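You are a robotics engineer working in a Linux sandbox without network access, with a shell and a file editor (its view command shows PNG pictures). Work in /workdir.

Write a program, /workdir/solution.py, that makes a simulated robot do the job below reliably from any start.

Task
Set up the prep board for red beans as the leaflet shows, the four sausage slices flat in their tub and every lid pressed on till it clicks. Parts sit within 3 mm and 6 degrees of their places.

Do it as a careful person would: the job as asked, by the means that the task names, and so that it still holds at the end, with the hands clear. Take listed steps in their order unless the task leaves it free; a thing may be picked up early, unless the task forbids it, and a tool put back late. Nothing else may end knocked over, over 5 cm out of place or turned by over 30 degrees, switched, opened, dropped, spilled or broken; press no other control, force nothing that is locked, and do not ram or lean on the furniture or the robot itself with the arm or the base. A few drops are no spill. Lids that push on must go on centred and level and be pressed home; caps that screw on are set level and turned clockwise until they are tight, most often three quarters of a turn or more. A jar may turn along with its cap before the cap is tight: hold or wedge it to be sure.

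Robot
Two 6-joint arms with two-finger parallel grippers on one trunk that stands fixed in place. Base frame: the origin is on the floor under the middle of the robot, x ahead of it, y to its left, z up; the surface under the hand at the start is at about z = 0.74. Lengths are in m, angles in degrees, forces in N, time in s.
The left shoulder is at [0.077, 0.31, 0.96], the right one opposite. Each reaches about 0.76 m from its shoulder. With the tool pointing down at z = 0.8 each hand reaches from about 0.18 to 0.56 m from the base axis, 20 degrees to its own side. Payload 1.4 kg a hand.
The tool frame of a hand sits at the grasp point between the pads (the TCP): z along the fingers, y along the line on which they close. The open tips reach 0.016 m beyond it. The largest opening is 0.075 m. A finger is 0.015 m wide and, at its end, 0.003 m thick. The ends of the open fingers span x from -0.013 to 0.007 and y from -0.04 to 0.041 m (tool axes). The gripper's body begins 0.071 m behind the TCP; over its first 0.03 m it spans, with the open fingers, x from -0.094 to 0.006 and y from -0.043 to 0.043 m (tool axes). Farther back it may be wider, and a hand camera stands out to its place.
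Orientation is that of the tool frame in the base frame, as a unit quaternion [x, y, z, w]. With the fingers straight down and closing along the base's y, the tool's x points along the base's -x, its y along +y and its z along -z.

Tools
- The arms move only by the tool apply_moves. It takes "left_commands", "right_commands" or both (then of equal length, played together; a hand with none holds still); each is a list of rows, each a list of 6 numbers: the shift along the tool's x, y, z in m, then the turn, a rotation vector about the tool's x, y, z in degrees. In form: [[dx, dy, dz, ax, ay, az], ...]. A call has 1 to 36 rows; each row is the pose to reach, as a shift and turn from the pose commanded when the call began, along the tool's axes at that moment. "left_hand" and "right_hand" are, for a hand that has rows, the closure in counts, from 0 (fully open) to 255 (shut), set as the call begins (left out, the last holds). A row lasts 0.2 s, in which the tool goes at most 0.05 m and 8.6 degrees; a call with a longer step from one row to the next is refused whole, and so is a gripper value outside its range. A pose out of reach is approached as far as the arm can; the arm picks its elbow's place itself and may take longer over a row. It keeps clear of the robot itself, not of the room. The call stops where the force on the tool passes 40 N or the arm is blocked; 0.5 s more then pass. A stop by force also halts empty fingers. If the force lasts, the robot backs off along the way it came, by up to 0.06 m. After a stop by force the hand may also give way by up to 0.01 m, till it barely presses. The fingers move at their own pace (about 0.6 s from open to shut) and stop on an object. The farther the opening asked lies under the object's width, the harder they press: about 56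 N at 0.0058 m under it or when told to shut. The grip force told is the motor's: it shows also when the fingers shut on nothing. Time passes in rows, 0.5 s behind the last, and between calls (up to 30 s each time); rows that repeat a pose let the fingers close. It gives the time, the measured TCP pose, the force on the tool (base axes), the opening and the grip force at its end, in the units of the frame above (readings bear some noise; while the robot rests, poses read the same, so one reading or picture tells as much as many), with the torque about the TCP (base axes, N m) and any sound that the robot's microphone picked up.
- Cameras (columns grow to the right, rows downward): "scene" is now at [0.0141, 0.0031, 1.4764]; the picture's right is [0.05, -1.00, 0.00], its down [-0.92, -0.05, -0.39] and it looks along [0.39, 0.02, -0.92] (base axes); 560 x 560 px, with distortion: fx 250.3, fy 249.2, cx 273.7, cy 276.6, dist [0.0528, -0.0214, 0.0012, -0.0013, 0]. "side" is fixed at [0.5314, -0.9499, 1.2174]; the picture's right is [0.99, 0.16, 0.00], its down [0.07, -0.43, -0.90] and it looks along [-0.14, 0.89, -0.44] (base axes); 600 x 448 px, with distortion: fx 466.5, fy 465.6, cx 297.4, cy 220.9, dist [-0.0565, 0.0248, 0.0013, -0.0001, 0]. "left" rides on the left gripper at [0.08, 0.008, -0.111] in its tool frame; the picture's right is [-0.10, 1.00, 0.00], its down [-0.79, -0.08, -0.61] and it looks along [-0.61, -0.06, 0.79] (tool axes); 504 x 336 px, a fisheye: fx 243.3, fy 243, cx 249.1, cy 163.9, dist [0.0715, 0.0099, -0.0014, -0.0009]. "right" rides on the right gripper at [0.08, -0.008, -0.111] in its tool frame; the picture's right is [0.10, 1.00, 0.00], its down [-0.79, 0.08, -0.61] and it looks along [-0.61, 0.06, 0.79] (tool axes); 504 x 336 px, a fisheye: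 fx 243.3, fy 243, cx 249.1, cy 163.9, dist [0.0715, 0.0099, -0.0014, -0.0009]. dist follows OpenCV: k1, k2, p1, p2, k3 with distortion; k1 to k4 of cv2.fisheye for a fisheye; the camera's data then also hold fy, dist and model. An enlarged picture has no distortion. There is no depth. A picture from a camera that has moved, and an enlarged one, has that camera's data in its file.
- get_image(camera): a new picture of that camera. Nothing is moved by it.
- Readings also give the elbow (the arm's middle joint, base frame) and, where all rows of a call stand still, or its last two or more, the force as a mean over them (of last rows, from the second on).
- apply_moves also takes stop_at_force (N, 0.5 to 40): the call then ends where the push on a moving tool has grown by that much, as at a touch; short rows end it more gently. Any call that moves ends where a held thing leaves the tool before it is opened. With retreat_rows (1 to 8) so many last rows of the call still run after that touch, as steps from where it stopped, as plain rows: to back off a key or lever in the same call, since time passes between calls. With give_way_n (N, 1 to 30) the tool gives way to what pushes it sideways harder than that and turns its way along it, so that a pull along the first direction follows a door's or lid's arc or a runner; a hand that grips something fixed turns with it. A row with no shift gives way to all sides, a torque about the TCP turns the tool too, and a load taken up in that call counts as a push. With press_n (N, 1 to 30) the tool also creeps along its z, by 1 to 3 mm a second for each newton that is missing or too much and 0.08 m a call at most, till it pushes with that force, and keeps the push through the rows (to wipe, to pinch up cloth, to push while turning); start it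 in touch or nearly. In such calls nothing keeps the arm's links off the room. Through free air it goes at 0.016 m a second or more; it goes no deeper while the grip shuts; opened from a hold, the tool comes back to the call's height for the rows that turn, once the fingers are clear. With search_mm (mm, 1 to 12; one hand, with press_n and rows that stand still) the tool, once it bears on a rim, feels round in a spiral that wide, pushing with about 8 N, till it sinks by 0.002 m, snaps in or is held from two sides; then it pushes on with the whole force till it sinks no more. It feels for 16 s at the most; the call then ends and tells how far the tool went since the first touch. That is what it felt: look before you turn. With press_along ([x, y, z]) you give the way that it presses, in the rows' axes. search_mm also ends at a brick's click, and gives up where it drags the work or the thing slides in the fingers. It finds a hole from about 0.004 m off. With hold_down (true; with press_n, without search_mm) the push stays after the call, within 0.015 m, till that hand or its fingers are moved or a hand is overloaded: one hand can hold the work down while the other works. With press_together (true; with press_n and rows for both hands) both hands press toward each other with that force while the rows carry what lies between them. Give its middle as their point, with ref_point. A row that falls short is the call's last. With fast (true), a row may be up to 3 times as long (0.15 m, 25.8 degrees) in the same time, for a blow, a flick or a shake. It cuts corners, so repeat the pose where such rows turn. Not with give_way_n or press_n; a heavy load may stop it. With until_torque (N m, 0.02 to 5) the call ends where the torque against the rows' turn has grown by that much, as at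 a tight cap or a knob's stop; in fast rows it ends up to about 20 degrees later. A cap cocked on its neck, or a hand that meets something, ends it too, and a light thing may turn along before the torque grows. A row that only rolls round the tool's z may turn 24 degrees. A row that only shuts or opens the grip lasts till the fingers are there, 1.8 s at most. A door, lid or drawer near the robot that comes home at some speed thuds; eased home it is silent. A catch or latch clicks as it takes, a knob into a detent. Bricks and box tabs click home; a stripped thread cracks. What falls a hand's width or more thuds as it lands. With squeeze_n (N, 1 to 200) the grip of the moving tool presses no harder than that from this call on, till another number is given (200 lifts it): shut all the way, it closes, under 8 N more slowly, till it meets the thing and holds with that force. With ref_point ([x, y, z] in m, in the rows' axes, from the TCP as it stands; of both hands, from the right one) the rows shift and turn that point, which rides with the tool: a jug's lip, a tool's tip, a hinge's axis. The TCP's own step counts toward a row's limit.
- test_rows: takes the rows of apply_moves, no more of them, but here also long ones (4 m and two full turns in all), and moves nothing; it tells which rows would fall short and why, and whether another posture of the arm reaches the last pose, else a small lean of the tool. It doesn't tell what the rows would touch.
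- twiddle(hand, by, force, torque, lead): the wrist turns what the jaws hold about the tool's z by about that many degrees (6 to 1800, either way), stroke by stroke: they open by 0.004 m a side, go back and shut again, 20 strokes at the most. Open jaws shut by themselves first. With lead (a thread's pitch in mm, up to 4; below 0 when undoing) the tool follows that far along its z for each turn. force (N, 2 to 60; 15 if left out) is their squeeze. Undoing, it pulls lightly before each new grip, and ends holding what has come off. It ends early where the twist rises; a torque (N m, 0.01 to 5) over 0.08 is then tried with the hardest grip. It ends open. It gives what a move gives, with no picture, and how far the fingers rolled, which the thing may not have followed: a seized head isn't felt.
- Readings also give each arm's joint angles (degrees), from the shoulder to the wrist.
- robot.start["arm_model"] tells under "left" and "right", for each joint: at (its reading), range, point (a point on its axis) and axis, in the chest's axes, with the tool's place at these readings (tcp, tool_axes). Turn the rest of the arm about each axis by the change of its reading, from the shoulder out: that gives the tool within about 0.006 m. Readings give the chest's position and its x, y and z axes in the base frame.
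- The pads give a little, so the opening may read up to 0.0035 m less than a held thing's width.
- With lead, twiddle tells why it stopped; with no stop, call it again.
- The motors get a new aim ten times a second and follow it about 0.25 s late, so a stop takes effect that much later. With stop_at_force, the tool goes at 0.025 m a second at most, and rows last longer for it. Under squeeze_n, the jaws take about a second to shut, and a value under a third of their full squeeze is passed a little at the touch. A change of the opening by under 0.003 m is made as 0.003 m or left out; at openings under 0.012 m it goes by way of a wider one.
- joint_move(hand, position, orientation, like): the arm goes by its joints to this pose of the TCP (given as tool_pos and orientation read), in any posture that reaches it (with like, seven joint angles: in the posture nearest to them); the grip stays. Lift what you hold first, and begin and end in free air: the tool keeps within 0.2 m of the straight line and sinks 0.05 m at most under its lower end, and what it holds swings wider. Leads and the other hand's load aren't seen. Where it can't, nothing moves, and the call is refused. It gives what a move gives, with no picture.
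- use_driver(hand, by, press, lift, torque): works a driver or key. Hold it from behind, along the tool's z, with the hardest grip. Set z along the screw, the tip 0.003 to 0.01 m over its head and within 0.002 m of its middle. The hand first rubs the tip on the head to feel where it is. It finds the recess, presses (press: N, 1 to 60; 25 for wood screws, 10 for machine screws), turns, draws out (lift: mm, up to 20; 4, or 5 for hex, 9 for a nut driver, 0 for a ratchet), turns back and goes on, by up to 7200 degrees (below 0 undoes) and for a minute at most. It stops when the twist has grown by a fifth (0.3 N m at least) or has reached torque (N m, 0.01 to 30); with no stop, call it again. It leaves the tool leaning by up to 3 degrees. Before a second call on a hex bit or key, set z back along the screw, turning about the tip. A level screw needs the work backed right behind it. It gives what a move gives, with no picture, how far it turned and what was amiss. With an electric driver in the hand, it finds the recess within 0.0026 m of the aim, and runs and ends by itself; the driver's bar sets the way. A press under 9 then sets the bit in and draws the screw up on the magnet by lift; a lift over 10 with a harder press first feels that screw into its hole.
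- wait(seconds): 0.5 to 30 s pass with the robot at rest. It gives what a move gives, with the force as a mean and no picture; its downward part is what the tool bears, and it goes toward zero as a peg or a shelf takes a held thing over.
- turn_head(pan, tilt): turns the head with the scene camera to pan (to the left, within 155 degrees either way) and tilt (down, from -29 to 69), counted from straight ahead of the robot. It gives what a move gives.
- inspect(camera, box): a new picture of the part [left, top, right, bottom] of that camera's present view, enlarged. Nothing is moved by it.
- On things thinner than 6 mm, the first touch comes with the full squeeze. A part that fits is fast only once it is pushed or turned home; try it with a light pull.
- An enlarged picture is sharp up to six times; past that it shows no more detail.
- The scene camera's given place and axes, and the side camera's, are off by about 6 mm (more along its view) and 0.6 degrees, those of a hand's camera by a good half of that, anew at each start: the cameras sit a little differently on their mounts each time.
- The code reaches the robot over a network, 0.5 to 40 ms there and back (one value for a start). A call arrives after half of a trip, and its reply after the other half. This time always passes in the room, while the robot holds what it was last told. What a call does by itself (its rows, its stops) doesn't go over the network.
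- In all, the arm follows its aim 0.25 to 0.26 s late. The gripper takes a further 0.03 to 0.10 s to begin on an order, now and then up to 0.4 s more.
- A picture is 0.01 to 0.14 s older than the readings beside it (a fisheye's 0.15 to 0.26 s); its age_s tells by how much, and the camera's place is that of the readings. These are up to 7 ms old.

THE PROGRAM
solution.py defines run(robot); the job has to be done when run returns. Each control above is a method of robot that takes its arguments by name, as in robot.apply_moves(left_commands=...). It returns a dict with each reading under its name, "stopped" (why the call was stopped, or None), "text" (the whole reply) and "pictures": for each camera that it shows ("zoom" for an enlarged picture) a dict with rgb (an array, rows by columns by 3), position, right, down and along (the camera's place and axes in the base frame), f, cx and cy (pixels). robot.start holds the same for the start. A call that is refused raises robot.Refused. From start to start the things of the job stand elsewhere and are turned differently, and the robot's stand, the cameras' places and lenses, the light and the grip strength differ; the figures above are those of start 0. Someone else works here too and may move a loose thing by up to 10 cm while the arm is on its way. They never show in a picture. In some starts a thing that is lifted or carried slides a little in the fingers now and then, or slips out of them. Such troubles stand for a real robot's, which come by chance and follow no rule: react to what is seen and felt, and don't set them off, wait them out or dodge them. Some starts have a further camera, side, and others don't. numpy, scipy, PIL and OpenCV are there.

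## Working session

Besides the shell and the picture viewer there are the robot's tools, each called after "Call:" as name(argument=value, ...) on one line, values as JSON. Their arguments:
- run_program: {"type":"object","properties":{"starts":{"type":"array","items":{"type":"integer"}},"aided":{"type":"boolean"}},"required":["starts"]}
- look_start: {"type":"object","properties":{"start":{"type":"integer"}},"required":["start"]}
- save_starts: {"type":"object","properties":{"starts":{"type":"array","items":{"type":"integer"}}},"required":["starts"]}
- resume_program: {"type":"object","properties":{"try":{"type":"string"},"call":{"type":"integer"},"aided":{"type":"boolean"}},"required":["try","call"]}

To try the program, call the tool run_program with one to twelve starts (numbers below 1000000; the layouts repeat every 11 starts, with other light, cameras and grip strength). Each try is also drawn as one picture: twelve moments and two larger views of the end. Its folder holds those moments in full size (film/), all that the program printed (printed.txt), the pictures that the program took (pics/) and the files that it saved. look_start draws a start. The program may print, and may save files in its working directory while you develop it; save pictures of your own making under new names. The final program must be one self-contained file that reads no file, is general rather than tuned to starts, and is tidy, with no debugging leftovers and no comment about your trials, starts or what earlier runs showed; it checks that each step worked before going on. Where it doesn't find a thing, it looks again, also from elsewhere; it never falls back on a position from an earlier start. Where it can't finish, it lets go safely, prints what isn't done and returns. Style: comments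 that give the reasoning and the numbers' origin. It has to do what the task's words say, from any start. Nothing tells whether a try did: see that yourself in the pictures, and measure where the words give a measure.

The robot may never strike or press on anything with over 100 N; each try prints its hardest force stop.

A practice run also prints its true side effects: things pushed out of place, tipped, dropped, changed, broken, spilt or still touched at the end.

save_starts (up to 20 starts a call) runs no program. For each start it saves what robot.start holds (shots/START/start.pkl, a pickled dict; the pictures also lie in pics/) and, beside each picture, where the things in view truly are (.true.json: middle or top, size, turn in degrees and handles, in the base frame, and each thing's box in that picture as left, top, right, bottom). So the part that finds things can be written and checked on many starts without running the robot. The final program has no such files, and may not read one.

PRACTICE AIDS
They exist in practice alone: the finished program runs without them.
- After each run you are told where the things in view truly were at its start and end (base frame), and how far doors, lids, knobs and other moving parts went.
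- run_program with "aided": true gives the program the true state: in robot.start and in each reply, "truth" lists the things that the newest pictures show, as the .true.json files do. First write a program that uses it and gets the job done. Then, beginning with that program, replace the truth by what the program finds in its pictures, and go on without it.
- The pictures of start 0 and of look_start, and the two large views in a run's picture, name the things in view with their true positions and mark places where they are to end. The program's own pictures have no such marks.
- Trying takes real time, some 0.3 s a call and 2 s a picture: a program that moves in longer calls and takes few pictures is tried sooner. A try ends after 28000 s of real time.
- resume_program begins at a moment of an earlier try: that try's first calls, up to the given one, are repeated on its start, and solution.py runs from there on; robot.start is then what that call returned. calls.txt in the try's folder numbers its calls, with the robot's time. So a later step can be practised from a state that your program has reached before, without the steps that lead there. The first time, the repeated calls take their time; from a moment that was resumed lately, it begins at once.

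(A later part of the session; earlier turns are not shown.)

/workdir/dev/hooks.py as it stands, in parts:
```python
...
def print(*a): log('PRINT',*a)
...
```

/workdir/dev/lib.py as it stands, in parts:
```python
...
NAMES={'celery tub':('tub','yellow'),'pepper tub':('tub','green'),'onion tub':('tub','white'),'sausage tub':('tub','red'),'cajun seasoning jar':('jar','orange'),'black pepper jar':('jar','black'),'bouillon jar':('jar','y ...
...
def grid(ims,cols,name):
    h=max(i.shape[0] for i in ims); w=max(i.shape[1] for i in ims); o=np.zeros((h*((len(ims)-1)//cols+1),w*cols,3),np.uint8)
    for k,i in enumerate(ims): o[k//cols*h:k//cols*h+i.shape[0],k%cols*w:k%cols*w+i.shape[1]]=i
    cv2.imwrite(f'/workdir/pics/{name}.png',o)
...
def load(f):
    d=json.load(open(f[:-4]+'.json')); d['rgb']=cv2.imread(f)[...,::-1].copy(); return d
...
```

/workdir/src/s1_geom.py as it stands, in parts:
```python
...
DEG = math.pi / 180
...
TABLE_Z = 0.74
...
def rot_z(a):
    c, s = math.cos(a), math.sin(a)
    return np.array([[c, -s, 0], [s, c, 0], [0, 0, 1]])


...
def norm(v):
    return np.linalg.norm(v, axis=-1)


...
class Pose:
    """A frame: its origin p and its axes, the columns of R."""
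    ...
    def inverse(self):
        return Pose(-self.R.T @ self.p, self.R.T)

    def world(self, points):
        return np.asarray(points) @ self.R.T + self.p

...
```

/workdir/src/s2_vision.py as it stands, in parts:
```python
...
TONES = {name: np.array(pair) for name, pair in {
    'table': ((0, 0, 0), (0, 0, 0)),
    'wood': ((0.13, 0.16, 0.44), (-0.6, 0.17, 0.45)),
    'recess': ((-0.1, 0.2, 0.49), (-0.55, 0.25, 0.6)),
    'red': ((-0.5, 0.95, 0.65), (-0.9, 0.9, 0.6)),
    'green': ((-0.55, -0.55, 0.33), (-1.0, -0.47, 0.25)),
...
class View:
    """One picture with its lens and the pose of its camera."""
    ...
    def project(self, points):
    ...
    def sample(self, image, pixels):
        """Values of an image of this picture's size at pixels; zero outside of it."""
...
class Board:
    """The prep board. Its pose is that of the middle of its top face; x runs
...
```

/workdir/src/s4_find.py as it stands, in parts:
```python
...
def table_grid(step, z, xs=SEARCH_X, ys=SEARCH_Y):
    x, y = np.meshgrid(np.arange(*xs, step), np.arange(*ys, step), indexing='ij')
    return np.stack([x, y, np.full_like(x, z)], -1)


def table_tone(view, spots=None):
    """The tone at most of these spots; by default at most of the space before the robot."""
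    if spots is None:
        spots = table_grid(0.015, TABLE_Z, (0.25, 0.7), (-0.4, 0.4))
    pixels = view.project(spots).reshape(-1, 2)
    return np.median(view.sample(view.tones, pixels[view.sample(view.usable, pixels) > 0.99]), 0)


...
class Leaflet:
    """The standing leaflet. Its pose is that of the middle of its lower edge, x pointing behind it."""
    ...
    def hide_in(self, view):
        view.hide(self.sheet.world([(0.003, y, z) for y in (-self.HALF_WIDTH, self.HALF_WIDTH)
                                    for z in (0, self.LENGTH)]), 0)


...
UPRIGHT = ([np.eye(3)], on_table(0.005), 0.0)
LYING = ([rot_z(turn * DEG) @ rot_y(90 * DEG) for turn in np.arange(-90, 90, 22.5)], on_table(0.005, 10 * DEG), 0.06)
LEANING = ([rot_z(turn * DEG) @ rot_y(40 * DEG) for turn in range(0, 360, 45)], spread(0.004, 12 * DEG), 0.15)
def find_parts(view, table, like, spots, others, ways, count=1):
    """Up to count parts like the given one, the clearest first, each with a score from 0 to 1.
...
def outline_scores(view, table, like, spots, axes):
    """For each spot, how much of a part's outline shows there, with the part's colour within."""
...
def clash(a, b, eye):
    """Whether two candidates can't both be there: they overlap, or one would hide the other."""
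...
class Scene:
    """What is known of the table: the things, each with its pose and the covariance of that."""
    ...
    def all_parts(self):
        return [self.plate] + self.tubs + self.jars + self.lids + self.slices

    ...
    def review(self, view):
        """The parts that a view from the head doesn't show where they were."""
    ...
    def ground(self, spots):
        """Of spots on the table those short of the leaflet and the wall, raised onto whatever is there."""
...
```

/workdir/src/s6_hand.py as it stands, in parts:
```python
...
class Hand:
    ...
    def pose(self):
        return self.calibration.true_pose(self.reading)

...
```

View /workdir/runs/037_start57/film.png

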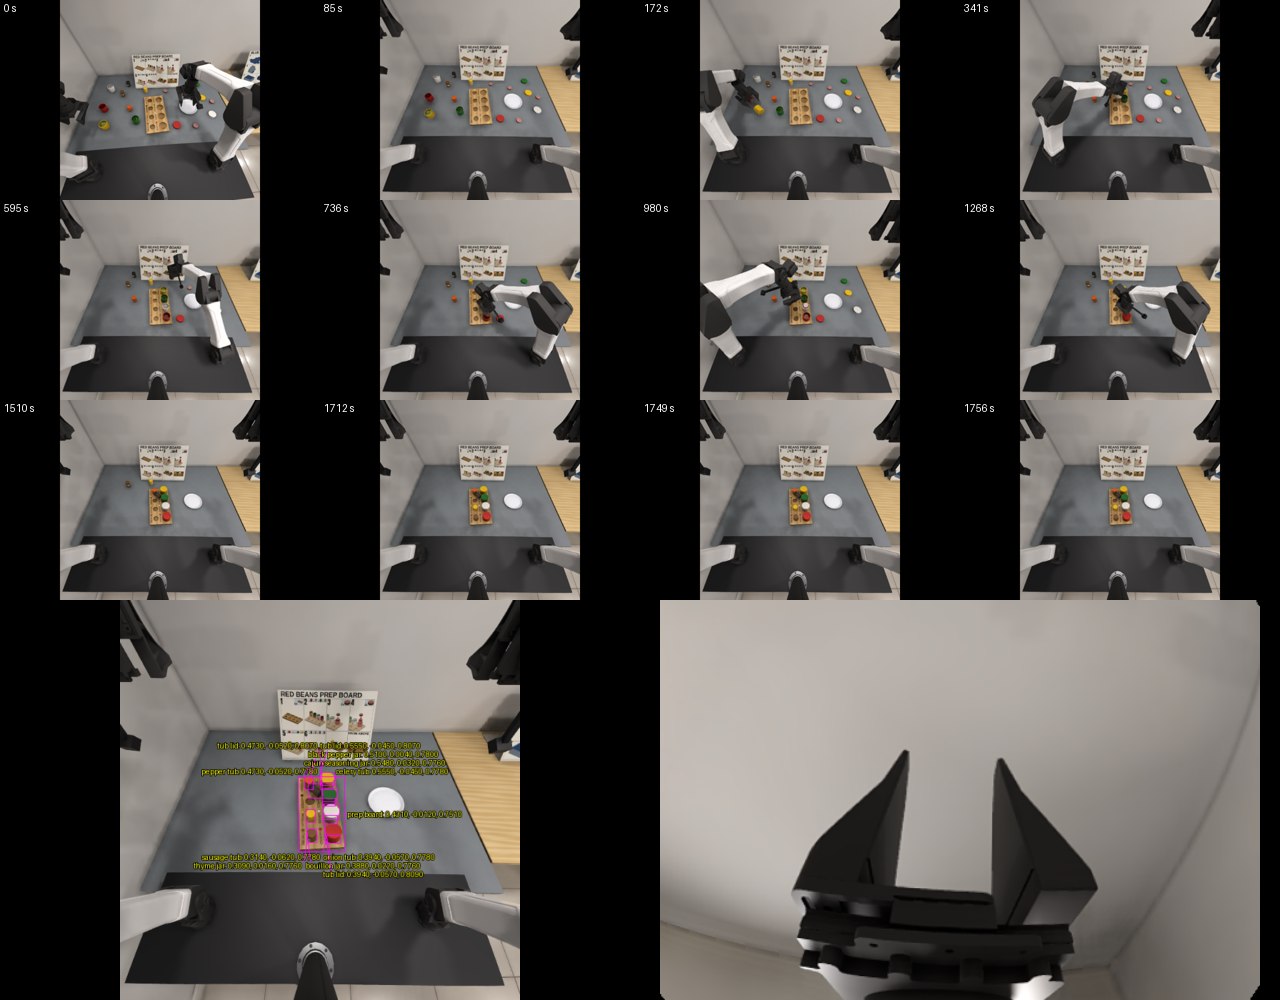

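```bash
cd /workdir/dev; cat >> lib.py <<'E'
def head(run,n):
    st=pickle.load(open(f'/workdir/runs/{run}/head{n:04d}.pkl','rb'))
    sc=Scene()
    for p,s in zip(sc.all_parts,st['parts']):
        if s is not None: p.pose=Pose(s[0],s[1]); p.doubt=s[2]
    sc.placed=[sc.all_parts[i] for i in st['placed']]; sc.clicked=[p for p in sc.placed if p.kind=='lid']
    sc.board=Board(Pose(*st['board'][:2])); sc.leaflet=st['leaflet'] and Leaflet(Pose(*st['leaflet'])); sc.wall=st['wall']
    v=View(dict(rgb=cv2.imdecode(st['png'],1),f=st['focal'][0],cx=st['centre'][0],cy=st['centre'][1],position=[0,0,0],right=[1,0,0],down=[0,1,0],along=[0,0,1]),Pose(*st['pose']))
    v.usable=cv2.imdecode(st['usable'],0).astype(np.float32)
    return v,sc,st
def crop(v,p,half=70,scale=4):
    u=v.project(np.array(p,float)).astype(int); im=cv2.getRectSubPix(v.rgb,(2*half,2*half),(float(u[0]),float(u[1])))
    return cv2.resize(im,None,fx=scale,fy=scale,interpolation=cv2.INTER_CUBIC)[...,::-1].copy()
E
cat > c1.py <<'E'
from lib import *
ims=[]
for n,p in ((309,(.4,-.058,.8)),(688,(.51,0,.78)),(793,(.51,0,.78))):
    v,sc,st=head('037_start57',n); ims.append(crop(v,p,100,2.2))
grid(ims,3,'c1')
E
python3 c1.py; cat ../src/s2_vision.py | head -330
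```

```text
# ---------------------------------------------------------------------------
# Pictures
# ---------------------------------------------------------------------------

# A tone is a log colour on three axes: brightness, red against green, yellow
# against blue. Exposure and colour cast cancel in the difference of two tones.
TONE_AXES = np.array([[0.3, 0.3, 0.3], [0.71, -0.71, 0], [0.41, 0.41, -0.82]], np.float32)
# Each surface's tone less the table's, on top and on an upright side, as measured in pictures.
TONES = {name: np.array(pair) for name, pair in {
    'table': ((0, 0, 0), (0, 0, 0)),
    'wood': ((0.13, 0.16, 0.44), (-0.6, 0.17, 0.45)),
    'recess': ((-0.1, 0.2, 0.49), (-0.55, 0.25, 0.6)),
    'red': ((-0.5, 0.95, 0.65), (-0.9, 0.9, 0.6)),
    'green': ((-0.55, -0.55, 0.33), (-1.0, -0.47, 0.25)),
    'yellow': ((-0.07, 0.12, 1.2), (-0.48, 0.17, 1.0)),
    'white': ((0.42, 0.04, 0.07), (0.05, 0.03, 0.07)),
    'orange': ((-0.36, 0.55, 1.12), (-0.66, 0.5, 0.85)),
    'black': ((-0.93, 0.02, 0.01), (-1.0, 0.07, 0.13)),
    'brown': ((-0.43, 0.28, 0.57), (-0.75, 0.18, 0.45)),
    'meat': ((0.17, 0.21, 0.19), (-0.85, 0.45, 0.4)),
}.items()}
DARKER = np.array([-0.6, 0, 0])


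def tone(rgb):
    return np.log(rgb + 12) @ TONE_AXES.T


class View:
    """One picture with its lens and the pose of its camera."""

    def __init__(self, picture, pose=None):
        self.rgb = np.ascontiguousarray(picture['rgb'])
        self.size = np.array(self.rgb.shape[1::-1])
        self.focal = np.array([picture['f'], picture.get('fy', picture['f'])])
        self.centre = np.array([picture['cx'], picture['cy']])
        self.model = picture.get('model')
        self.dist = picture.get('dist')
        axes = np.array([picture['right'], picture['down'], picture['along']]).T
        self.stated = Pose(picture['position'], Rotation.from_matrix(axes).as_matrix())
        self.pose = pose or self.stated
        self.smooth = cv2.GaussianBlur(self.rgb.astype(np.float32), (0, 0), 0.7)
        self.tones = tone(self.smooth)
        self.usable = np.ones(self.rgb.shape[:2], np.float32)
        # What an edge counts for if its contrast is not the expected one.
        self.leniency = 0.0

    def project(self, points):
        c = self.pose.local(points)
        if self.model == 'fisheye':
            r = norm(c[..., :2]) + 1e-12
            t = np.arctan2(r, c[..., 2])
            bent = t * (1 + sum(k * t ** (2 * i + 2) for i, k in enumerate(self.dist)))
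            xy = c[..., :2] * (np.where(t < 1.5, bent, 3.0) / r)[..., None]
        else:
            xy = c[..., :2] / np.maximum(c[..., 2:], 1e-3)
            if self.model == 'radial':
                k1, k2, p1, p2, k3 = self.dist
                x, y = xy[..., 0], xy[..., 1]
                r2 = np.minimum(x * x + y * y, 2.5)
                gain = 1 + k1 * r2 + k2 * r2 ** 2 + k3 * r2 ** 3
                xy = np.stack([x * gain + 2 * p1 * x * y + p2 * (r2 + 2 * x * x),
                               y * gain + p1 * (r2 + 2 * y * y) + 2 * p2 * x * y], -1)
        return xy * self.focal + self.centre

    def on_plane(self, pixels, z):
        """Where the rays through pixels of an undistorted picture meet the height z."""
        xy = (np.asarray(pixels, float) - self.centre) / self.focal
        rays = np.concatenate([xy, np.ones_like(xy[..., :1])], -1) @ self.pose.R.T
        return self.pose.p + rays * ((z - self.pose.p[2]) / np.minimum(rays[..., 2:], -1e-3))

    def sample(self, image, pixels):
        """Values of an image of this picture's size at pixels; zero outside of it."""
        flat = np.clip(pixels, -1e4, 1e4).reshape(-1, 2).astype(np.float32)
        count = len(flat)
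        # cv2.remap takes its points as rows of limited length.
        grid = np.zeros((count // 1024 + 1, 1024, 2), np.float32)
        grid.reshape(-1, 2)[:count] = flat
        values = cv2.remap(image, grid, None, cv2.INTER_LINEAR, borderValue=0)
        return values.reshape(-1, *image.shape[2:])[:count].reshape(
            *pixels.shape[:-1], *image.shape[2:])

    def hide(self, points, margin):
        """Leaves the convex hull of these points, and margin pixels round it, unused."""
        pixels = np.clip(self.project(points), -3000, 3000).astype(np.int32)
        hull = cv2.convexHull(pixels)
        cv2.fillConvexPoly(self.usable, hull, 0)
        cv2.polylines(self.usable, [hull], True, 0, max(1, int(2 * margin)))


# ---------------------------------------------------------------------------
# The things and their outlines
# ---------------------------------------------------------------------------

class Edges:
    """Points on outlines, each with its tangent, its outward normal and the
    tones on its inner and outer side (NaN: whatever lies behind)."""

    def __init__(self, points, tangents, normals, inner, outer=None):
        shape = np.shape(points)
        self.points = np.array(points, float)
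        self.tangents = np.broadcast_to(tangents, shape).astype(float)
        self.normals = np.broadcast_to(normals, shape).astype(float)
        self.inner = np.broadcast_to(inner, shape).astype(float)
        self.outer = np.broadcast_to(np.nan if outer is None else outer, shape).astype(float)

    def fields(self):
        return self.points, self.tangents, self.normals, self.inner, self.outer

    def __getitem__(self, keep):
        return Edges(*(f[keep] for f in self.fields()))

    def placed(self, pose):
        return Edges(pose.world(self.points), self.tangents @ pose.R.T,
                     self.normals @ pose.R.T, self.inner, self.outer)

    @staticmethod
    def join(parts):
        return Edges(*(np.concatenate(f) for f in zip(*(p.fields() for p in parts))))


def ring(count):
    """Unit radials and tangents round the z axis."""
    a = (np.arange(count) + 0.5) * 2 * math.pi / count
    radial = np.c_[np.cos(a), np.sin(a), np.zeros(count)]
    return radial, np.cross(UP, radial)


def line(a, b, count, trim=0.06):
    share = np.linspace(trim, 1 - trim, count)[:, None]
    return np.asarray(a) * (1 - share) + np.asarray(b) * share


def slab(origin, direction, low, high):
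    """The stretch of origin + t * direction that lies between low and high."""
    direction = np.where(np.abs(direction) < 1e-12, 1e-12, direction)
    a, b = (low - origin) / direction, (high - origin) / direction
    return np.minimum(a, b), np.maximum(a, b)


# Radius, height and the radius of the rounded edges, measured in enlarged pictures.
SHAPES = {
    'tub': (0.027, 0.060, 0.001), 'jar': (0.018, 0.056, 0.001),
    'lid': (0.0303, 0.014, 0.0012), 'slice': (0.0188, 0.012, 0.0012),
    'plate': (0.075, 0.010, 0.0),
}
TUB_BORE, TUB_FLOOR = 0.0243, 0.004
PLATE_FLOOR = 0.004
RAISED_Z = TABLE_Z + 0.0065  # between the plate's floor and a recess's
# How far a lid reaches down over its tub's rim, lying loose and pressed home.
LID_RESTING, LID_HOME = 0.0055, 0.008
# A jar's label covers 141 degrees of it, between 21 and 34.5 mm up; its cap begins at 42 mm.
LABEL_ARC, LABEL_RADIUS, CAP_FROM = 141, 0.0188, 0.042


class Part:
    """A round thing. Its pose is that of the middle of its underside."""

    def __init__(self, kind, colour, pose):
        self.kind, self.colour, self.pose = kind, colour, pose
        self.radius, self.height, self.rounding = SHAPES[kind]
        self.top_tone, self.side_tone = TONES[colour]
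        self.doubt = None
        self.mishaps = collections.Counter()  # by the hand's side and tilt
        self.label = np.zeros(360)  # for each degree round a jar: seen labelled (1) or bare (-1)
        self.label_looks = []  # the headings with which the label has been looked for where it stands
        self.unsure = False  # whether a hand has yet to make out how it lies
        self.mirages = []  # where the head has seen it and a hand has not

    def __str__(self):
        return 'sausage slice' if self.kind == 'slice' else f'{self.colour} {self.kind}'

    @property
    def top(self):
        return self.pose.world([0, 0, self.height])

    @property
    def middle(self):
        return self.pose.world([0, 0, self.height / 2])

    @property
    def rise(self):
        """How far its middle is over its lowest point."""
        return self.radius * math.sin(self.pose.lean) + self.height / 2 * abs(math.cos(self.pose.lean))

    @property
    def spot(self):
        """The point under its middle on whatever it rests on."""
        return self.middle - UP * self.rise

    @property
    def fallen(self):
        return self.pose.lean > 12 * DEG

    @property
    def astray(self):
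        """Whether it is anything but upright on the table or the plate."""
        return self.fallen or self.spot[2] > RAISED_Z

    def posed(self, spot, axes):
        """Its pose when it rests on a spot with these axes."""
        return Pose(spot - Part(self.kind, self.colour, Pose(R=axes)).spot, axes)

    def resting(self, spot, axes):
        """Its pose when it stands or lies on a spot, with about these axes."""
        axis = axes[:, 2]
        level = unit(axis * ((0, 0, 1) if abs(axis[2]) > 0.7 else (1, 1, 0)))
        return self.posed(spot, swing(axis, level) @ axes)

    def flipped(self):
        """Its pose with the ends swapped."""
        return Pose(self.top, self.pose.R @ rot_x(math.pi))

    def label_middles(self):
        """Where the middle of a jar's label may point, in its own axes, for all that has been seen."""
        score = ndimage.uniform_filter1d(self.label, LABEL_ARC, mode='wrap') * LABEL_ARC
        return ring(360)[0][score > score.max() - 1.5]

    def doubt_label(self, trust):
        """It has been moved, so that what was seen of its label counts for less."""
        self.label *= trust
        self.label_looks = []

    @property
    def label_known(self):
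        middles = self.label_middles()
        return (middles @ middles.T).min() > math.cos(8 * DEG)

    def hull(self, grow=0.0):
        radial = ring(20)[0] * (self.radius + grow)
        return self.pose.world(np.r_[radial - grow * UP, radial + (self.height + grow) * UP])

    def crossing(self, starts, directions, grow=0.0):
        """Where the lines starts + t * directions enter and leave it."""
        o, d = self.pose.local(starts), directions @ self.pose.R
        a = (d[:, :2] ** 2).sum(1) + 1e-12
        b = (o[:, :2] * d[:, :2]).sum(1)
        disc = b * b - a * ((o[:, :2] ** 2).sum(1) - (self.radius + grow) ** 2)
        root = np.sqrt(np.maximum(disc, 0))
        low, high = slab(o[:, 2], d[:, 2], -grow, self.height + grow)
        enter, leave = np.maximum((-b - root) / a, low), np.minimum((-b + root) / a, high)
        return enter, np.where(disc > 0, leave, enter - 1)

    def edges(self, eye):
        e = self.pose.local(eye)
        radial, tangent = ring(48)
        if self.kind == 'plate':
            return Edges(radial * self.radius + UP * self.height, tangent, radial, self.top_tone).placed(self.pose)
        facing = radial @ e > self.radius
        reach, parts = norm(e[:2]), []
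        for z, outward in ((self.height, 1), (0.0, -1)):
            # A rounded edge is a torus: its outline lies beside its core,
            # square to the line of sight.
            core = radial * (self.radius - self.rounding) + UP * (z - outward * self.rounding)
            normal = unit(np.cross(tangent, e - core))
            normal *= np.sign(((radial + outward * UP) * normal).sum(1))[:, None]
            end_seen = outward * (e[2] - z) > 0
            top_seen = end_seen and outward > 0
            rim = Edges(core + normal * self.rounding, tangent, normal, self.top_tone if top_seen else self.side_tone)
            parts.append(rim[facing != end_seen])
            if top_seen and self.kind == 'jar' and e[2] - z < 0.3 * reach:
                # At a grazing angle the cap shines grey, so that its near edge is the clearer one.
                parts.append(rim[facing])
        if reach > self.radius * 1.05:
            for sign in (1, -1):
                side = rot_z(direction(e) + sign * math.acos(self.radius / reach))[:, 0]
                foot = side * self.radius
                parts.append(Edges(line(foot, foot + UP * self.height, int(self.height / 0.004), 0.15),
                                   UP, side, self.side_tone))
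        if e[2] > self.height + 0.01:
            if self.kind == 'tub':
                parts.append(Edges(radial * TUB_BORE + UP * self.height, tangent, radial,
                                   self.top_tone + DARKER, self.top_tone)[radial @ unit(e * (1, 1, 0)) > -0.5])
            if self.kind in ('slice', 'lid'):
                parts.append(Edges(radial * (self.radius - self.rounding) + UP * self.height,
                                   tangent, radial, self.top_tone, self.side_tone)[facing])
        return Edges.join(parts).placed(self.pose)


class Board:
    """The prep board. Its pose is that of the middle of its top face; x runs
    along its rows as the leaflet reads, y from the jars' row to the tubs'.
    The measures come from a rectified picture of it."""

    kind = 'board'
    HALF = np.array([0.165, 0.082])
    THICKNESS = 0.022
    DEPTH = 0.014
    CHAMFER = 0.0015
    COLUMNS = (-0.12, -0.04, 0.04, 0.12)
    # Each row: its y, its recesses' radius, the y of its colour dots, the leaflet's colours.
    ROWS = {'tub': (0.042, 0.0278, -0.002, ('yellow', 'green', 'white', 'red')),
            'jar': (-0.036, 0.0188, -0.069, ('orange', 'black', 'yellow', 'brown'))}
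    DOT_OFFSET, DOT_RADIUS = -0.0295, 0.006

    def __init__(self, pose):
        self.pose = pose
        self.top_tone, self.side_tone = TONES['wood']
        # All else is mapped from it, the arms included.
        self.doubt = on_table(0.0005, 0.1 * DEG)

    def __str__(self):
        return 'prep board'

    @property
    def front(self):
        """The direction from which the leaflet shows it."""
        return direction(-self.pose.R[:, 1])

    def seat(self, part):
        """The middle of the floor of the part's recess."""
        y, _, _, colours = self.ROWS[part.kind]
        return self.pose.world([self.COLUMNS[colours.index(part.colour)], y, -self.DEPTH])

    def crossing(self, starts, directions, grow=0.0):
        low, high = slab(self.pose.local(starts), directions @ self.pose.R,
                         np.r_[-self.HALF, -self.THICKNESS] - grow, np.r_[self.HALF, 0] + grow)
        return low.max(1), high.min(1)

    def edges(self, eye):
        e = self.pose.local(eye)
        parts = []
        corners = [np.r_[self.HALF * s, 0] for s in ((1, 1), (-1, 1), (-1, -1), (1, -1))]
        for a, b in zip(corners, corners[1:] + corners[:1]):
            along = unit(b - a)
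            out = np.cross(along, UP)
            points = line(a, b, int(norm(b - a) / 0.006), 0.02)
            side_shown = (e - a) @ out / e[2]
            if side_shown < -0.03:
                parts.append(Edges(points, along, out, self.top_tone))
```

View /workdir/pics/c1.png

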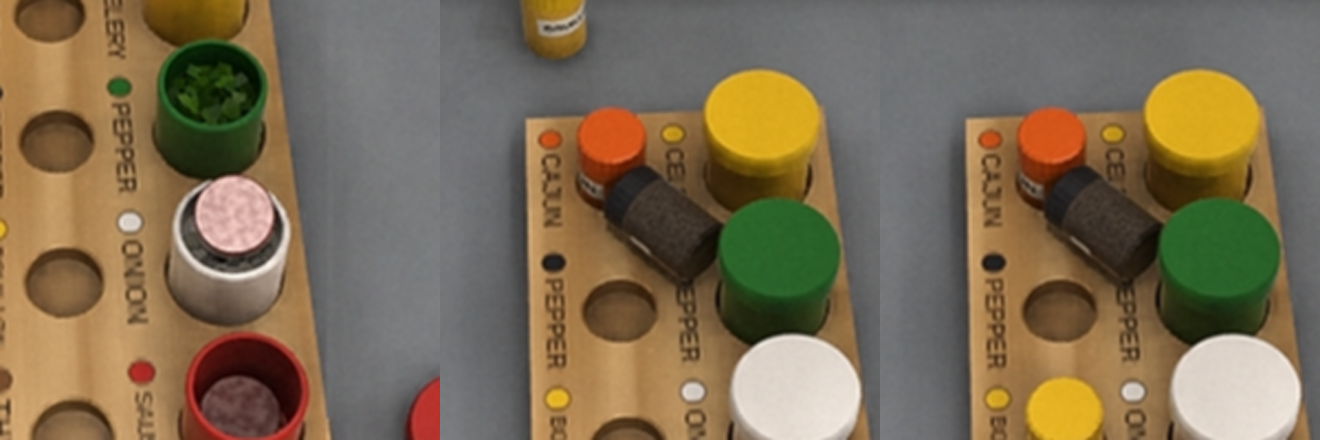

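```bash
cd /workdir/dev; grep -n "plate" ../runs/037_start55/log.txt | grep -E "TRUE|FORGET|REVIEW" | cut -c1-170; sed -n 330,540p ../src/s2_vision.py
```

```text
266:[196]   REVIEW doubts ['white plate']
267:[196] FORGET white plate [ 0.4686 -0.1904  0.74  ] False
                parts.append(Edges(points, along, out, self.top_tone))
            elif side_shown > 0.15:
                parts.append(Edges(points, along, out, self.top_tone, self.side_tone))
                parts.append(Edges(points[::2] - UP * self.THICKNESS, along, out, self.side_tone))
        radial, tangent = ring(32)
        dot_radial, dot_tangent = ring(10)
        for y, radius, dot_y, colours in self.ROWS.values():
            for x, colour in zip(self.COLUMNS, colours):
                centre = np.array([x, y, 0])
                bore = centre + radial * radius - UP * self.CHAMFER
                slope = ((e - bore) * radial).sum(1) / e[2]
                parts.append(Edges(bore, tangent, radial, TONES['recess'][1],
                                   self.top_tone)[slope < -0.15])
                # On the near side the chamfer's lower edge is the outline up to
                # a view of 45 degrees, then its upper edge.
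                near = np.where(slope[:, None] > 1, bore + (radial + UP) * self.CHAMFER, bore)
                parts.append(Edges(near, tangent, radial, TONES['recess'][0],
                                   self.top_tone)[slope > 0.15])
                dot = np.array([x + self.DOT_OFFSET, dot_y, 0]) + dot_radial * self.DOT_RADIUS
                parts.append(Edges(dot, dot_tangent, dot_radial, TONES[colour][0], self.top_tone))
        return Edges.join(parts).placed(self.pose)


def visible_edges(thing, others, eye):
    """The thing's outline without what the others hide, and with what lies behind it."""
    edges = thing.edges(eye)
    to_eye = unit(eye - edges.points)
    keep = np.ones(len(to_eye), bool)
    behind = np.zeros((len(keep), 3))
    nearest = np.full(len(keep), -np.inf)
    for other in others:
        if other is thing:
            continue
        # A thing that stands on another is not hidden by it, hence the shrunk board.
        enter, leave = other.crossing(edges.points, to_eye, -0.001 if other.kind == 'board' else 0.001)
        hit = leave > enter
        hides = hit & (leave > 0.003)
        if (thing.kind, other.kind) == ('slice', 'tub'):
            # What lies in a tub shows through its mouth.
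            exits = other.pose.local(edges.points + leave[:, None] * to_eye)
            hides &= (enter > 0) | (norm(exits[:, :2]) > TUB_BORE - 0.001)
        keep &= ~hides
        backdrop = hit & (leave > nearest)
        behind[backdrop] = other.top_tone
        nearest[backdrop] = leave[backdrop]
    edges.outer = np.where(np.isnan(edges.outer), behind, edges.outer)
    return edges[keep]


# ---------------------------------------------------------------------------
# Fitting outlines to a picture
# ---------------------------------------------------------------------------

class Trace:
    """The outlines of some things as a view should show them."""

    def __init__(self, view, things, others):
        self.view = view
        parts = [visible_edges(t, others, view.pose.p) for t in things]
        edges = Edges.join(parts)
        owner = np.concatenate([np.full(len(p.points), i) for i, p in enumerate(parts)])
        pixels = view.project(edges.points)
        shown = ((pixels > -15) & (pixels < view.size + 15)).all(1)
        edges, self.owner, self.pixels = edges[shown], owner[shown], pixels[shown]
        self.points = edges.points
        moved = np.stack([view.project(self.points + 1e-4 * axis) for axis in np.eye(3)], -1)
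        jacobian = (moved - self.pixels[..., None]) / 1e-4
        along = unit(np.einsum('nij,nj->ni', jacobian, edges.tangents))
        across = along[:, ::-1] * [1, -1]
        outward = np.einsum('ni,nij,nj->n', across, jacobian, edges.normals)
        self.across = across * np.where(outward < 0, -1, 1)[:, None]
        # How far an edge moves across itself in the picture as its point moves in space.
        self.gain = np.einsum('ni,nij->nj', self.across, jacobian)
        # Shadows change the brightness only, so where the hue differs, it counts for little.
        contrast = edges.inner - edges.outer
        self.weights = np.ones_like(contrast)
        self.weights[:, 0] = np.interp(norm(contrast[:, 1:]), (0.2, 0.5), (1.0, 0.3))
        contrast = contrast * self.weights
        # Where both sides are much alike, shading decides which is the brighter.
        self.either_way = norm(contrast) < 0.2
        self.direction = np.where(self.either_way[:, None], (1.0, 0, 0), unit(contrast))
        self.contrast = np.clip(norm(contrast), 0.25, 0.6)

    def best_shift(self, reach):
        """The shift of all outlines, within reach pixels, that lays them best on the picture."""
        view = self.view
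        step = max(1.0, reach / 12)
        tones = cv2.GaussianBlur(view.tones, (0, 0), 0.7 * step)
        grid = np.arange(-12, 13) * reach / 12
        shifts = np.stack(np.meshgrid(grid, grid), -1).reshape(-1, 2)
        pick = slice(None, None, len(self.pixels) // 400 + 1)
        at = self.pixels[pick] + shifts[:, None]
        gap = self.across[pick] * (1.2 * step + 1)
        change = (view.sample(tones, at - gap) - view.sample(tones, at + gap)) * self.weights[pick]
        usable = view.sample(view.usable, at - gap) * view.sample(view.usable, at + gap) > 0.99
        response = (change * self.direction[pick]).sum(-1)
        stray = norm(change - response[..., None] * self.direction[pick])
        response = np.where(self.either_way[pick], 0.7 * np.abs(response), response)
        score = np.clip((response - 0.5 * stray) / self.contrast[pick], 0, 1)
        total = np.where(usable, score, 0.15).sum(1) * (1 - 0.1 * (norm(shifts) / reach) ** 2)
        return shifts[np.argmax(total)]

    def measure(self, reach):
        """For each point: how far out the picture's edge lies (pixels), how
        clear that edge is (0 to 1), and whether the point is in view at all."""
        view = self.view
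        pitch, half = 0.5, 3
        count = int(reach / pitch) + 2 * half
        offsets = np.arange(-count, count + 1) * pitch
        at = self.pixels[:, None] + offsets[:, None] * self.across[:, None]
        usable = view.sample(view.usable, at) > 0.99
        usable = usable[:, :-2 * half] & usable[:, 2 * half:]
        tones, colours = view.sample(view.tones, at), view.sample(view.smooth, at)
        change = (tones[:, :-2 * half] - tones[:, 2 * half:]) * self.weights[:, None]
        offsets = offsets[half:-half]
        response = np.einsum('nkc,nc->nk', change, self.direction)
        stray = norm(change - response[..., None] * self.direction[:, None])
        response = np.where(self.either_way[:, None], np.abs(response), response)
        response = np.maximum(response - 0.3 * stray, view.leniency * norm(change)) * usable / self.contrast[:, None]
        liking = np.sqrt(response) * np.exp(-0.5 * (offsets / (1.2 * reach)) ** 2)
        peak = (response[:, 1:-1] >= response[:, :-2]) & (response[:, 1:-1] >= response[:, 2:])
        liking[:, 1:-1] *= peak
        best = np.argmax(liking[:, half:-half], 1) + half
        rows = np.arange(len(best))
        # The edge is found in log colour, but placed in plain colour, where blur doesn't shift it.
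        window = best[:, None] + np.arange(-half, half + 1)
        slope = (colours[:, :-2 * half] - colours[:, 2 * half:])[rows[:, None], window]
        strength = np.einsum('nkc,nc->nk', slope, unit(slope[:, half]))
        strength = np.maximum(strength - 0.65 * strength.max(1, keepdims=True), 0) + 1e-9
        found = (strength * offsets[window]).sum(1) / strength.sum(1)
        clear = np.clip((response[rows, best] - 0.1) / 0.35, 0, 1) * (liking[rows, best] > 0)
        clear *= usable[rows[:, None], window].all(1)
        return found, clear, usable[:, len(offsets) // 2]


def spread(shift, turn):
    """A pose's covariance from its standard deviations along and about the base axes."""
    sigmas = np.r_[np.broadcast_to(shift, 3), np.broadcast_to(turn, 3)]
    return np.diag(np.maximum(sigmas, 1e-6) ** 2)


def on_table(shift, yaw=0.0):
    return spread((shift, shift, 0), (0, 0, yaw))


FIXED = spread(0, 0)


class Fit:
    """Moves the view's camera and the things till their outlines lie on the picture.

    doubts gives the covariance of each thing's pose, camera_doubt that of the
    camera's. They start up to reach (an angle) from where they belong. Afterwards
    support tells for each thing the share of its outline in view that lies on an
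    edge, and seen the share of it that is in view."""

    def __init__(self, view, doubts, others, camera_doubt=FIXED, reach=1.5 * DEG):
        self.view, self.things, self.others = view, list(doubts), others
        self.movers = [view] + self.things
        self.priors = [m.pose for m in self.movers]
        self.stiffness = [np.linalg.inv(d) for d in [camera_doubt] + list(doubts.values())]
        pixels = reach * view.focal[0]
        if pixels > 7:
            trace = self.trace()
            if len(trace.pixels):
                found = trace.across @ trace.best_shift(pixels)
                self.solve(trace, found, np.ones(len(found)), 20.0)
        for window in (max(6.0, 0.4 * pixels), max(4.0, 0.2 * pixels), 3.0, 2.0, 2.0):
            trace = self.trace()
            found, clear, in_view = trace.measure(window)
            left = self.solve(trace, found, clear, 0.3 * window)
        count = len(self.things)
        on_edge = np.bincount(trace.owner, (clear > 0.2) & (np.abs(left) < 1.2), count)
        shown = np.bincount(trace.owner, in_view, count)
        self.support = dict(zip(self.things, on_edge / np.maximum(shown, 8)))
        self.seen = {thing: points / len(thing.edges(view.pose.p).points) for thing, points in zip(self.things, shown)}
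        self.points_on_edge = int(on_edge.sum())
        self.overall = on_edge.sum() / max(shown.sum(), 1)

    def trace(self):
        return Trace(self.view, self.things, self.others)

    def solve(self, trace, found, clear, tolerance):
        """One robust Gauss-Newton step; returns what is left of each edge's offset."""
        size = 6 * len(self.movers)
        jacobian = np.zeros((len(found), size))
        stiffness, pull = np.zeros((size, size)), np.zeros(size)
        for i, mover in enumerate(self.movers):
            rows, sign = (slice(None), -1) if i == 0 else (trace.owner == i - 1, 1)
            block = slice(6 * i, 6 * i + 6)
            gain = sign * trace.gain[rows]
            jacobian[rows, block] = np.c_[gain, np.cross(trace.points[rows] - mover.pose.p, gain)]
            stiffness[block, block] = self.stiffness[i]
            pull[block] = self.stiffness[i] @ mover.pose.step_to(self.priors[i])
        left = found
        for scale in (2.0, 1.4, 1.0, 1.0):
            # Neighbouring points err together, so each counts as if a whole pixel uncertain.
            weighted = jacobian.T * (clear / (1 + (left / (scale * tolerance)) ** 2))
            information = weighted @ jacobian + stiffness
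            step = np.linalg.solve(information, weighted @ found + pull)
            left = found - jacobian @ step
        for i, mover in enumerate(self.movers):
            mover.pose = mover.pose.nudged(step[6 * i:6 * i + 6])
        covariance = np.linalg.inv(information)
        self.doubt = {m: covariance[6 * i:6 * i + 6, 6 * i:6 * i + 6]
                      for i, m in enumerate(self.movers)}
        return left
```

```bash
cd /workdir/dev; sed -n '/^\[1[6-9][0-9]\]/p' ../runs/037_start55/log.txt | sed -n '8,80p' | cut -c1-210 | grep -v "target\|TRUE"; python3 - <<'E'
from lib import *
ims=[]
for n in (sorted(int(f[-8:-4]) for f in glob.glob('/workdir/runs/037_start55/head*.pkl'))):
    if 150<n<230:
        v,sc,st=head('037_start55',n); im=crop(v,(.42,-.13,.74),190,1.1); cv2.putText(im,str(n),(5,20),0,.7,(0,0,255),2); ims.append(im)
grid(ims,3,'c1')
E
```

```text
[165]   l send n=5 t=357.0 {'pace': 0.035, 'lag': 0.022, 'rest': 0} op=None z=0.8616 err=[1.2, 0.3, -0.7, 0.1, -0.4, 0.1] F=[-3.1, -0.1, 0.3] w=0.0589 g=9.7 
[167]   l send n=19 t=367.3 {'pace': 0.035, 'lag': 0.022, 'rest': 5} op=None z=0.8594 err=[1.3, 1.3, -2.9, 0.3, 0.1, 0.6] F=[1.3, -1.4, -0.7] w=0.0578 g=12.5 
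[168]   view (0.92, 394) corr [-0.3, 1.7, -0.5, 0.1, 0.1, -0.1] {}
[168]   held red tub 0.61  change [-1.7, -2.0, -1.4, 0.2, 0.0, -0.4] lean 89.4 foot [ 0.3885 -0.0121  0.857 ] | est-true [1.1, -3.7, -0.7] tilt 87
[169]   l send n=1 t=370.3 {'pace': 0.01, 'lag': 0.022} op=None z=0.7791 err=[0.2, 1.8, -1.2, 0.3, 0.5, 0.5] F=[-0.2, 0.4, 0.2] w=0.0578 g=12.7 
[170]   l send n=1 t=371.4 {'pace': 0.01, 'lag': 0.022} op=None z=0.7793 err=[-0.4, 0.2, -1.0, 0.3, 0.4, 0.4] F=[-1.2, 0.8, 0.4] w=0.0578 g=12.5 
[171]   l send n=1 t=373.3 {'pace': 0.003, 'lag': 0.022, 'stop_at_force': 5} op=None z=0.7674 err=[0.8, -1.0, 0.7, -0.0, 0.2, 0.2] F=[-0.1, 0.4, 1.9] w=0.0578 g=12.4 
[171]   lower red tub left -0.9
[172]   l send n=0 t=374.8 {'rest': 4} op=0.075 z=0.7667 err=[0.3, -1.0, -0.0, 0.1, 0.0, 0.0] F=[-0.8, 0.6, 0.9] w=0.0748 g=0.0 
[172] INSPECT red tub [ 0.3602 -0.021   0.767 ] 90
[173]   l send n=5 t=377.3 {'pace': 0.035, 'lag': 0.022, 'rest': 0} op=None z=0.8471 err=[0.9, -1.2, -2.0, -0.0, -0.0, -0.1] F=[1.4, 0.5, -0.8] w=0.0748 g=0.0 
[174]   l send n=17 t=383.2 {'pace': 0.035, 'lag': 0.022, 'rest': 5} op=None z=1.3106 err=[1.6, -0.8, 0.6, 0.2, -0.1, -0.4] F=[-0.5, -0.0, -1.3] w=0.0748 g=0.0 
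[176]   r send n=16 t=391.9 {'pace': 0.035, 'lag': 0.022, 'rest': 5} op=0.075 z=0.8491 err=[1.0, -2.5, 0.4, -0.4, -0.4, 0.4] F=[-0.3, -0.4, 0.2] w=0.0751 g=0.0 
[176] FORGET red tub [ 0.3898 -0.0158  0.767 ] False
[177]   view (0.88, 569) corr [2.9, -0.7, -1.0, -0.3, 0.4, -0.2] {}
[178]   view (0.78, 183) corr [0.6, -0.0, -0.9, 0.0, -0.0, -0.0] {}
[178]   made out True (-0.01, 0.83)
[178] INSPECTED red tub [ 0.3639 -0.0217  0.7639] lean 90 dir -171 | est-true [3.0, 0.3, -3.1] tilt 90
[178] TAKE red tub Clasp right tilt 30 bite 0 rel -33 at [ 0.3639 -0.0217  0.7369] r=0.412 cost 0.5
[179]   r send n=5 t=401.5 {'pace': 0.035, 'lag': 0.022, 'rest': 0} op=None z=0.8473 err=[0.3, -1.4, -1.8, -0.1, 0.1, -0.3] F=[0.0, -0.3, -0.6] w=0.0751 g=0.1 
[180]   r send n=5 t=406.0 {'pace': 0.035, 'lag': 0.022, 'rest': 5} op=0.072 z=0.8478 err=[-0.7, -2.2, -1.7, -0.3, 0.4, 0.5] F=[0.6, 0.8, -0.1] w=0.0721 g=0.1 
[181]   view (0.88, 1126) corr [-0.7, -0.1, -0.2, 0.1, 0.4, 0.3] {'red tub': 0.91}
[182]   r send n=1 t=408.2 {'pace': 0.01, 'lag': 0.022, 'rest': 3} op=None z=0.8196 err=[-0.2, -1.1, 0.8, -0.1, 0.4, 0.3] F=[0.1, -0.0, 0.9] w=0.0721 g=0.0 
[183]   view (0.9, 605) corr [0.3, 0.6, -0.8, 0.1, -0.1, 0.1] {'red tub': 0.91}
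[184]   r send n=1 t=409.6 {'pace': 0.01, 'lag': 0.022} op=None z=0.8133 err=[0.2, -0.8, 1.0, 0.1, 0.3, 0.5] F=[-0.3, -0.3, 0.9] w=0.0721 g=0.0 
[185]   r send n=1 t=412.1 {'pace': 0.005, 'lag': 0.022, 'stop_at_force': 8} op=None z=0.7737 err=[-0.5, -1.1, 0.4, -0.0, 0.2, 0.4] F=[-0.1, -0.5, 0.6] w=0.0721 g=0.1 
[186]   r send n=0 t=415.3 {'rest': 7, 'squeeze_n': 15} op=0 z=0.7732 err=[0.2, -1.5, -0.1, -0.2, 0.1, 0.3] F=[-0.1, -0.1, 0.3] w=0.0535 g=11.6 
[187]   r send n=0 t=416.2  op=None z=0.7732 err=[0.2, -1.5, -0.1, -0.2, 0.1, 0.3] F=[-0.1, 0.2, 0.0] w=0.0535 g=11.5 
[187] SET_DOWN red tub Clasp right tilt -49 bite 0 rel -97 at [ 0.32 -0.36  0.74] r=0.267 cost 0.9
[188]   r send n=5 t=418.7 {'pace': 0.035, 'lag': 0.022, 'rest': 0} op=None z=0.8638 err=[-0.3, -1.7, -2.8, -0.1, 0.3, -0.0] F=[-0.6, -0.5, -2.0] w=0.0535 g=11.8 
[188] DROP red tub at [ 0.3808 -0.1754  0.8872]
[189]   r send n=8 t=422.6 {'pace': 0.035, 'lag': 0.022, 'rest': 0} op=None z=0.8856 err=[1.4, -2.0, 0.1, -0.5, -0.6, 0.5] F=[-1.0, -0.5, -0.4] w=0.0535 g=12.6 
[190]   r send n=4 t=424.6 {'pace': 0.035, 'lag': 0.022, 'rest': 3} op=0.0655 z=0.8911 err=[0.7, -1.7, 0.3, -0.3, -0.3, 0.7] F=[-0.9, -0.1, 0.2] w=0.0656 g=0.0 
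[190] PRINT Trouble: the part was let go on purpose.
[191]   r send n=0 t=425.5  op=None z=0.8911 err=[0.7, -1.7, 0.3, -0.3, -0.3, 0.7] F=[-0.6, 0.1, -0.1] w=0.0656 g=0.1 
[192]   r send n=17 t=430.8 {'pace': 0.035, 'lag': 0.022, 'rest': 5} op=None z=1.3105 err=[1.1, -0.7, 0.5, 0.1, 0.4, -0.0] F=[0.0, -0.0, -0.1] w=0.0656 g=0.0 
[196]   REVIEW doubts ['white plate']
[196] FORGET white plate [ 0.4686 -0.1904  0.74  ] False
[196] SURVEY 17 missing []
[196] INSPECT red tub [ 0.4018 -0.0605  0.767 ] 90
[197]   r send n=15 t=441.5 {'pace': 0.035, 'lag': 0.022, 'rest': 5} op=0.075 z=0.8496 err=[0.6, -2.8, 0.1, -0.6, -0.3, 0.2] F=[-0.9, -1.1, -0.2] w=0.0751 g=0.1 
[197] FORGET red tub [ 0.4312 -0.0543  0.767 ] False
[198]   view (0.84, 868) corr [0.8, -0.2, 1.0, 0.0, -0.0, -0.3] {}
[199]   view (0.88, 520) corr [0.2, 0.2, -0.8, -0.1, -0.1, -0.0] {}
[199]   made out True (0.0, 0.89)
[199] INSPECTED red tub [ 0.4049 -0.0593  0.7637] lean 90 dir -169 | est-true [4.2, 0.9, -2.3] tilt 90
[199] TAKE red tub Clasp right tilt 50 bite 0 rel -24 at [ 0.4049 -0.0593  0.7367] r=0.421 cost 0.9
```

View /workdir/pics/c1.png

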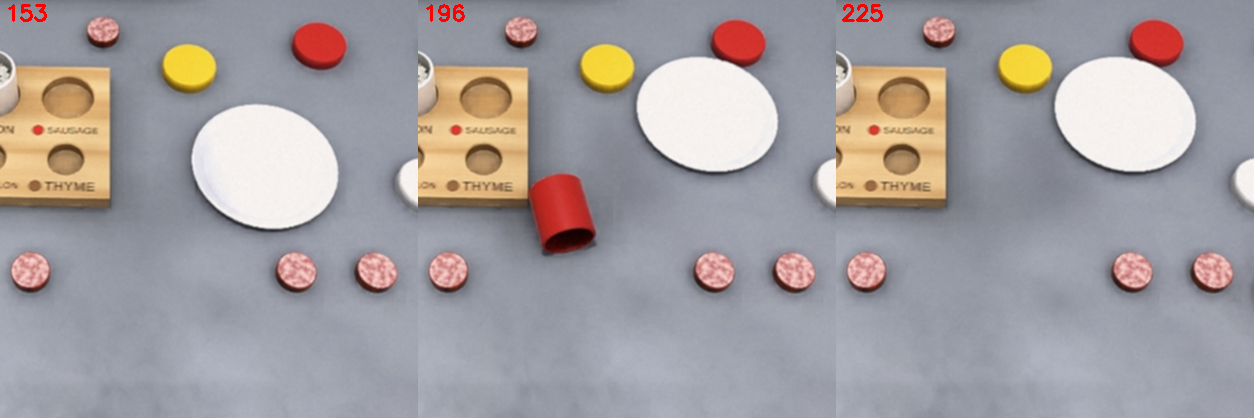

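```bash
cd /workdir/dev; cat > c2.py <<'E'
from lib import *
for n,kind,col,P in ((309,'slice','meat',(.399,-.058,.809)),(688,'jar','black',(.51,.004,.78))):
    v,sc,st=head('037_start57',n); sc.leaflet.hide_in(v); table=table_tone(v)
    for p in sc.review(v): print('review',p); 
    like=[p for p in sc.all_parts if p.pose is None and p.kind==kind][0]
    spots=sc.ground(table_grid(0.003,TABLE_Z).reshape(-1,3))
    near=spots[norm((spots-P)[:,:2])<.05]
    for S in (spots,near):
      f=find_parts(v,table,like,S,sc.things,[UPRIGHT,LYING,LEANING],6 if kind=='slice' else 3)
      for q,p in f: print(round(q,2),p.middle,round(p.pose.lean/DEG),[str(o) for o in sc.parts if clash(p,o,v.pose.p)])
      print()
    for w in (UPRIGHT,LYING,LEANING):
        s=np.array([outline_scores(v,table,like,spots,a) for a in w[0]]).max(0); d=norm((spots-P)[:,:2])
        print('best near',s[d<.02].max(),'elsewhere',np.sort(s[d>.04])[::-1][:300:30])
E
python3 c2.py
```

```text
0.9 [ 0.6138 -0.2963  0.746 ] 0 ['sausage slice']
0.42 [ 0.4145 -0.0666  0.768 ] 0 ['white tub']
0.34 [ 0.3908 -0.0624  0.814 ] 0 []
0.18 [ 0.2968 -0.0586  0.8268] 90 []
0.13 [0.6328 0.2673 0.7588] 90 ['brown jar']
0.12 [ 0.3184 -0.0482  0.7808] 90 ['red tub']

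0.42 [ 0.4145 -0.0666  0.768 ] 0 ['white tub']
0.34 [ 0.3908 -0.0624  0.814 ] 0 []
0.07 [ 0.3646 -0.0685  0.7792] 39 []
0.05 [ 0.4076 -0.0333  0.7808] 90 []

best near 0.3165906092829727 elsewhere [0.7478 0.2581 0.1965 0.1717 0.1557 0.1377 0.1268 0.1182 0.1128 0.1094]
best near 0.31066619583269506 elsewhere [0.4993 0.3156 0.2488 0.2178 0.199  0.1824 0.1735 0.1673 0.1601 0.1542]
best near 0.37722697103019676 elsewhere [0.5528 0.3549 0.2822 0.2377 0.2081 0.1884 0.1745 0.1659 0.1577 0.1521]
0.22 [0.5083 0.0099 0.793 ] 31 []
-0.05 [0.1932 0.3513 0.758 ] 90 []
-0.05 [0.193  0.3833 0.758 ] 90 []

0.21 [ 0.4894 -0.0006  0.8033] 28 []
0.08 [0.5214 0.009  0.78  ] 90 ['orange jar']
0.07 [0.5434 0.0343 0.78  ] 90 ['orange jar']

best near 0.18943156161578492 elsewhere [0.0903 0.0642 0.0565 0.0514 0.0457 0.0421 0.0396 0.0378 0.0369 0.0352]
best near 0.21616745039560525 elsewhere [0.259  0.2371 0.2195 0.2011 0.1912 0.1853 0.1738 0.1633 0.1547 0.1491]
best near 0.4354590566283878 elsewhere [0.1595 0.1143 0.1083 0.1022 0.0982 0.095  0.0911 0.0877 0.0842 0.0811]
```

```bash
cd /workdir/dev; cat t1.py; cat > c3.py <<'E'
from lib import *
# tones along lying things in head pictures
for f in sorted(glob.glob('/workdir/runs/03[2-7]*/head*.pkl')):
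    run=f.split('/')[3]; st=pickle.load(open(f,'rb'))
    L=[t for t in st['truth'] if 80<(t.get('tilt') or 0)<100 and t['name'] in NAMES and t['centre'][2]<.785 and 'slice' not in t['name']]
    if not L: continue
    v,sc,st=head(run,int(f[-8:-4])); table=table_tone(v)
    b=[t for t in st['truth'] if t['name']=='prep board']
    M=sc.board.pose@Pose(np.array(b[0]['centre'])+[0,0,.011],rot_z(b[0]['yaw']*DEG)).inverse()
    for t in L:
        c=M.world(np.array(t['centre'])); k,col=NAMES[t['name']]
        pts=c+np.array([(x,y,0) for x in(-.01,-.005,0,.005,.01) for y in (-.01,-.005,0,.005,.01)])
        T=v.sample(v.tones,v.project(pts))-table
        print(run,f[-8:-4],k,col,np.median(T,0).round(2),'side',TONES[col][1],'top',TONES[col][0])
E
python3 c3.py | awk '{k=$1$3$4; if(!(k in s)){s[k]=1; print}}'
```

```text
# head search regression on the 11 layouts
from lib import *
for s in range(11):
    o=pickle.load(open(f'../runs/006_start{s}/out.pkl','rb'))
    v=stitch(o['zoom']); tab=table_tone(v); sc=Scene(); sc.board=find_board(v,tab); sc.leaflet=find_leaflet(v,tab); sc.wall=find_wall(View(o['full'])); sc.search(v,True)
    L=pickle.load(open('lay.pkl','rb'))[s]
    bad=[(str(p),None if p.pose is None else p.pose.p) for p,x in zip(sc.all_parts,L['parts']) if p.pose is None or min(norm(p.pose.p-y) for q,y in zip(sc.all_parts,L['parts']) if (q.kind,q.colour)==(p.kind,p.colour))>.004]
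    print(s,bad,[str(p) for p in sc.review(v)],flush=True)
032_start47 0522 jar brown [-0.31  0.17  0.56] side [-0.75  0.18  0.45] top [-0.43  0.28  0.57]
035_start52 0501 jar brown [-0.23  0.16  0.49] side [-0.75  0.18  0.45] top [-0.43  0.28  0.57]
036_start0 0048 jar black [-0.64  0.1   0.19] side [-1.    0.07  0.13] top [-0.93  0.02  0.01]
036_start5 0050 jar brown [-0.35  0.17  0.53] side [-0.75  0.18  0.45] top [-0.43  0.28  0.57]
036_start5 0111 tub white [0.51 0.03 0.06] side [0.05 0.03 0.07] top [0.42 0.04 0.07]
037_start55 0044 tub red [-0.36  0.64  0.43] side [-0.9  0.9  0.6] top [-0.5   0.95  0.65]
037_start57 0056 tub yellow [0.12 0.16 0.95] side [-0.48  0.17  1.  ] top [-0.07  0.12  1.2 ]
037_start57 0688 jar black [-0.62  0.12  0.21] side [-1.    0.07  0.13] top [-0.93  0.02  0.01]
```

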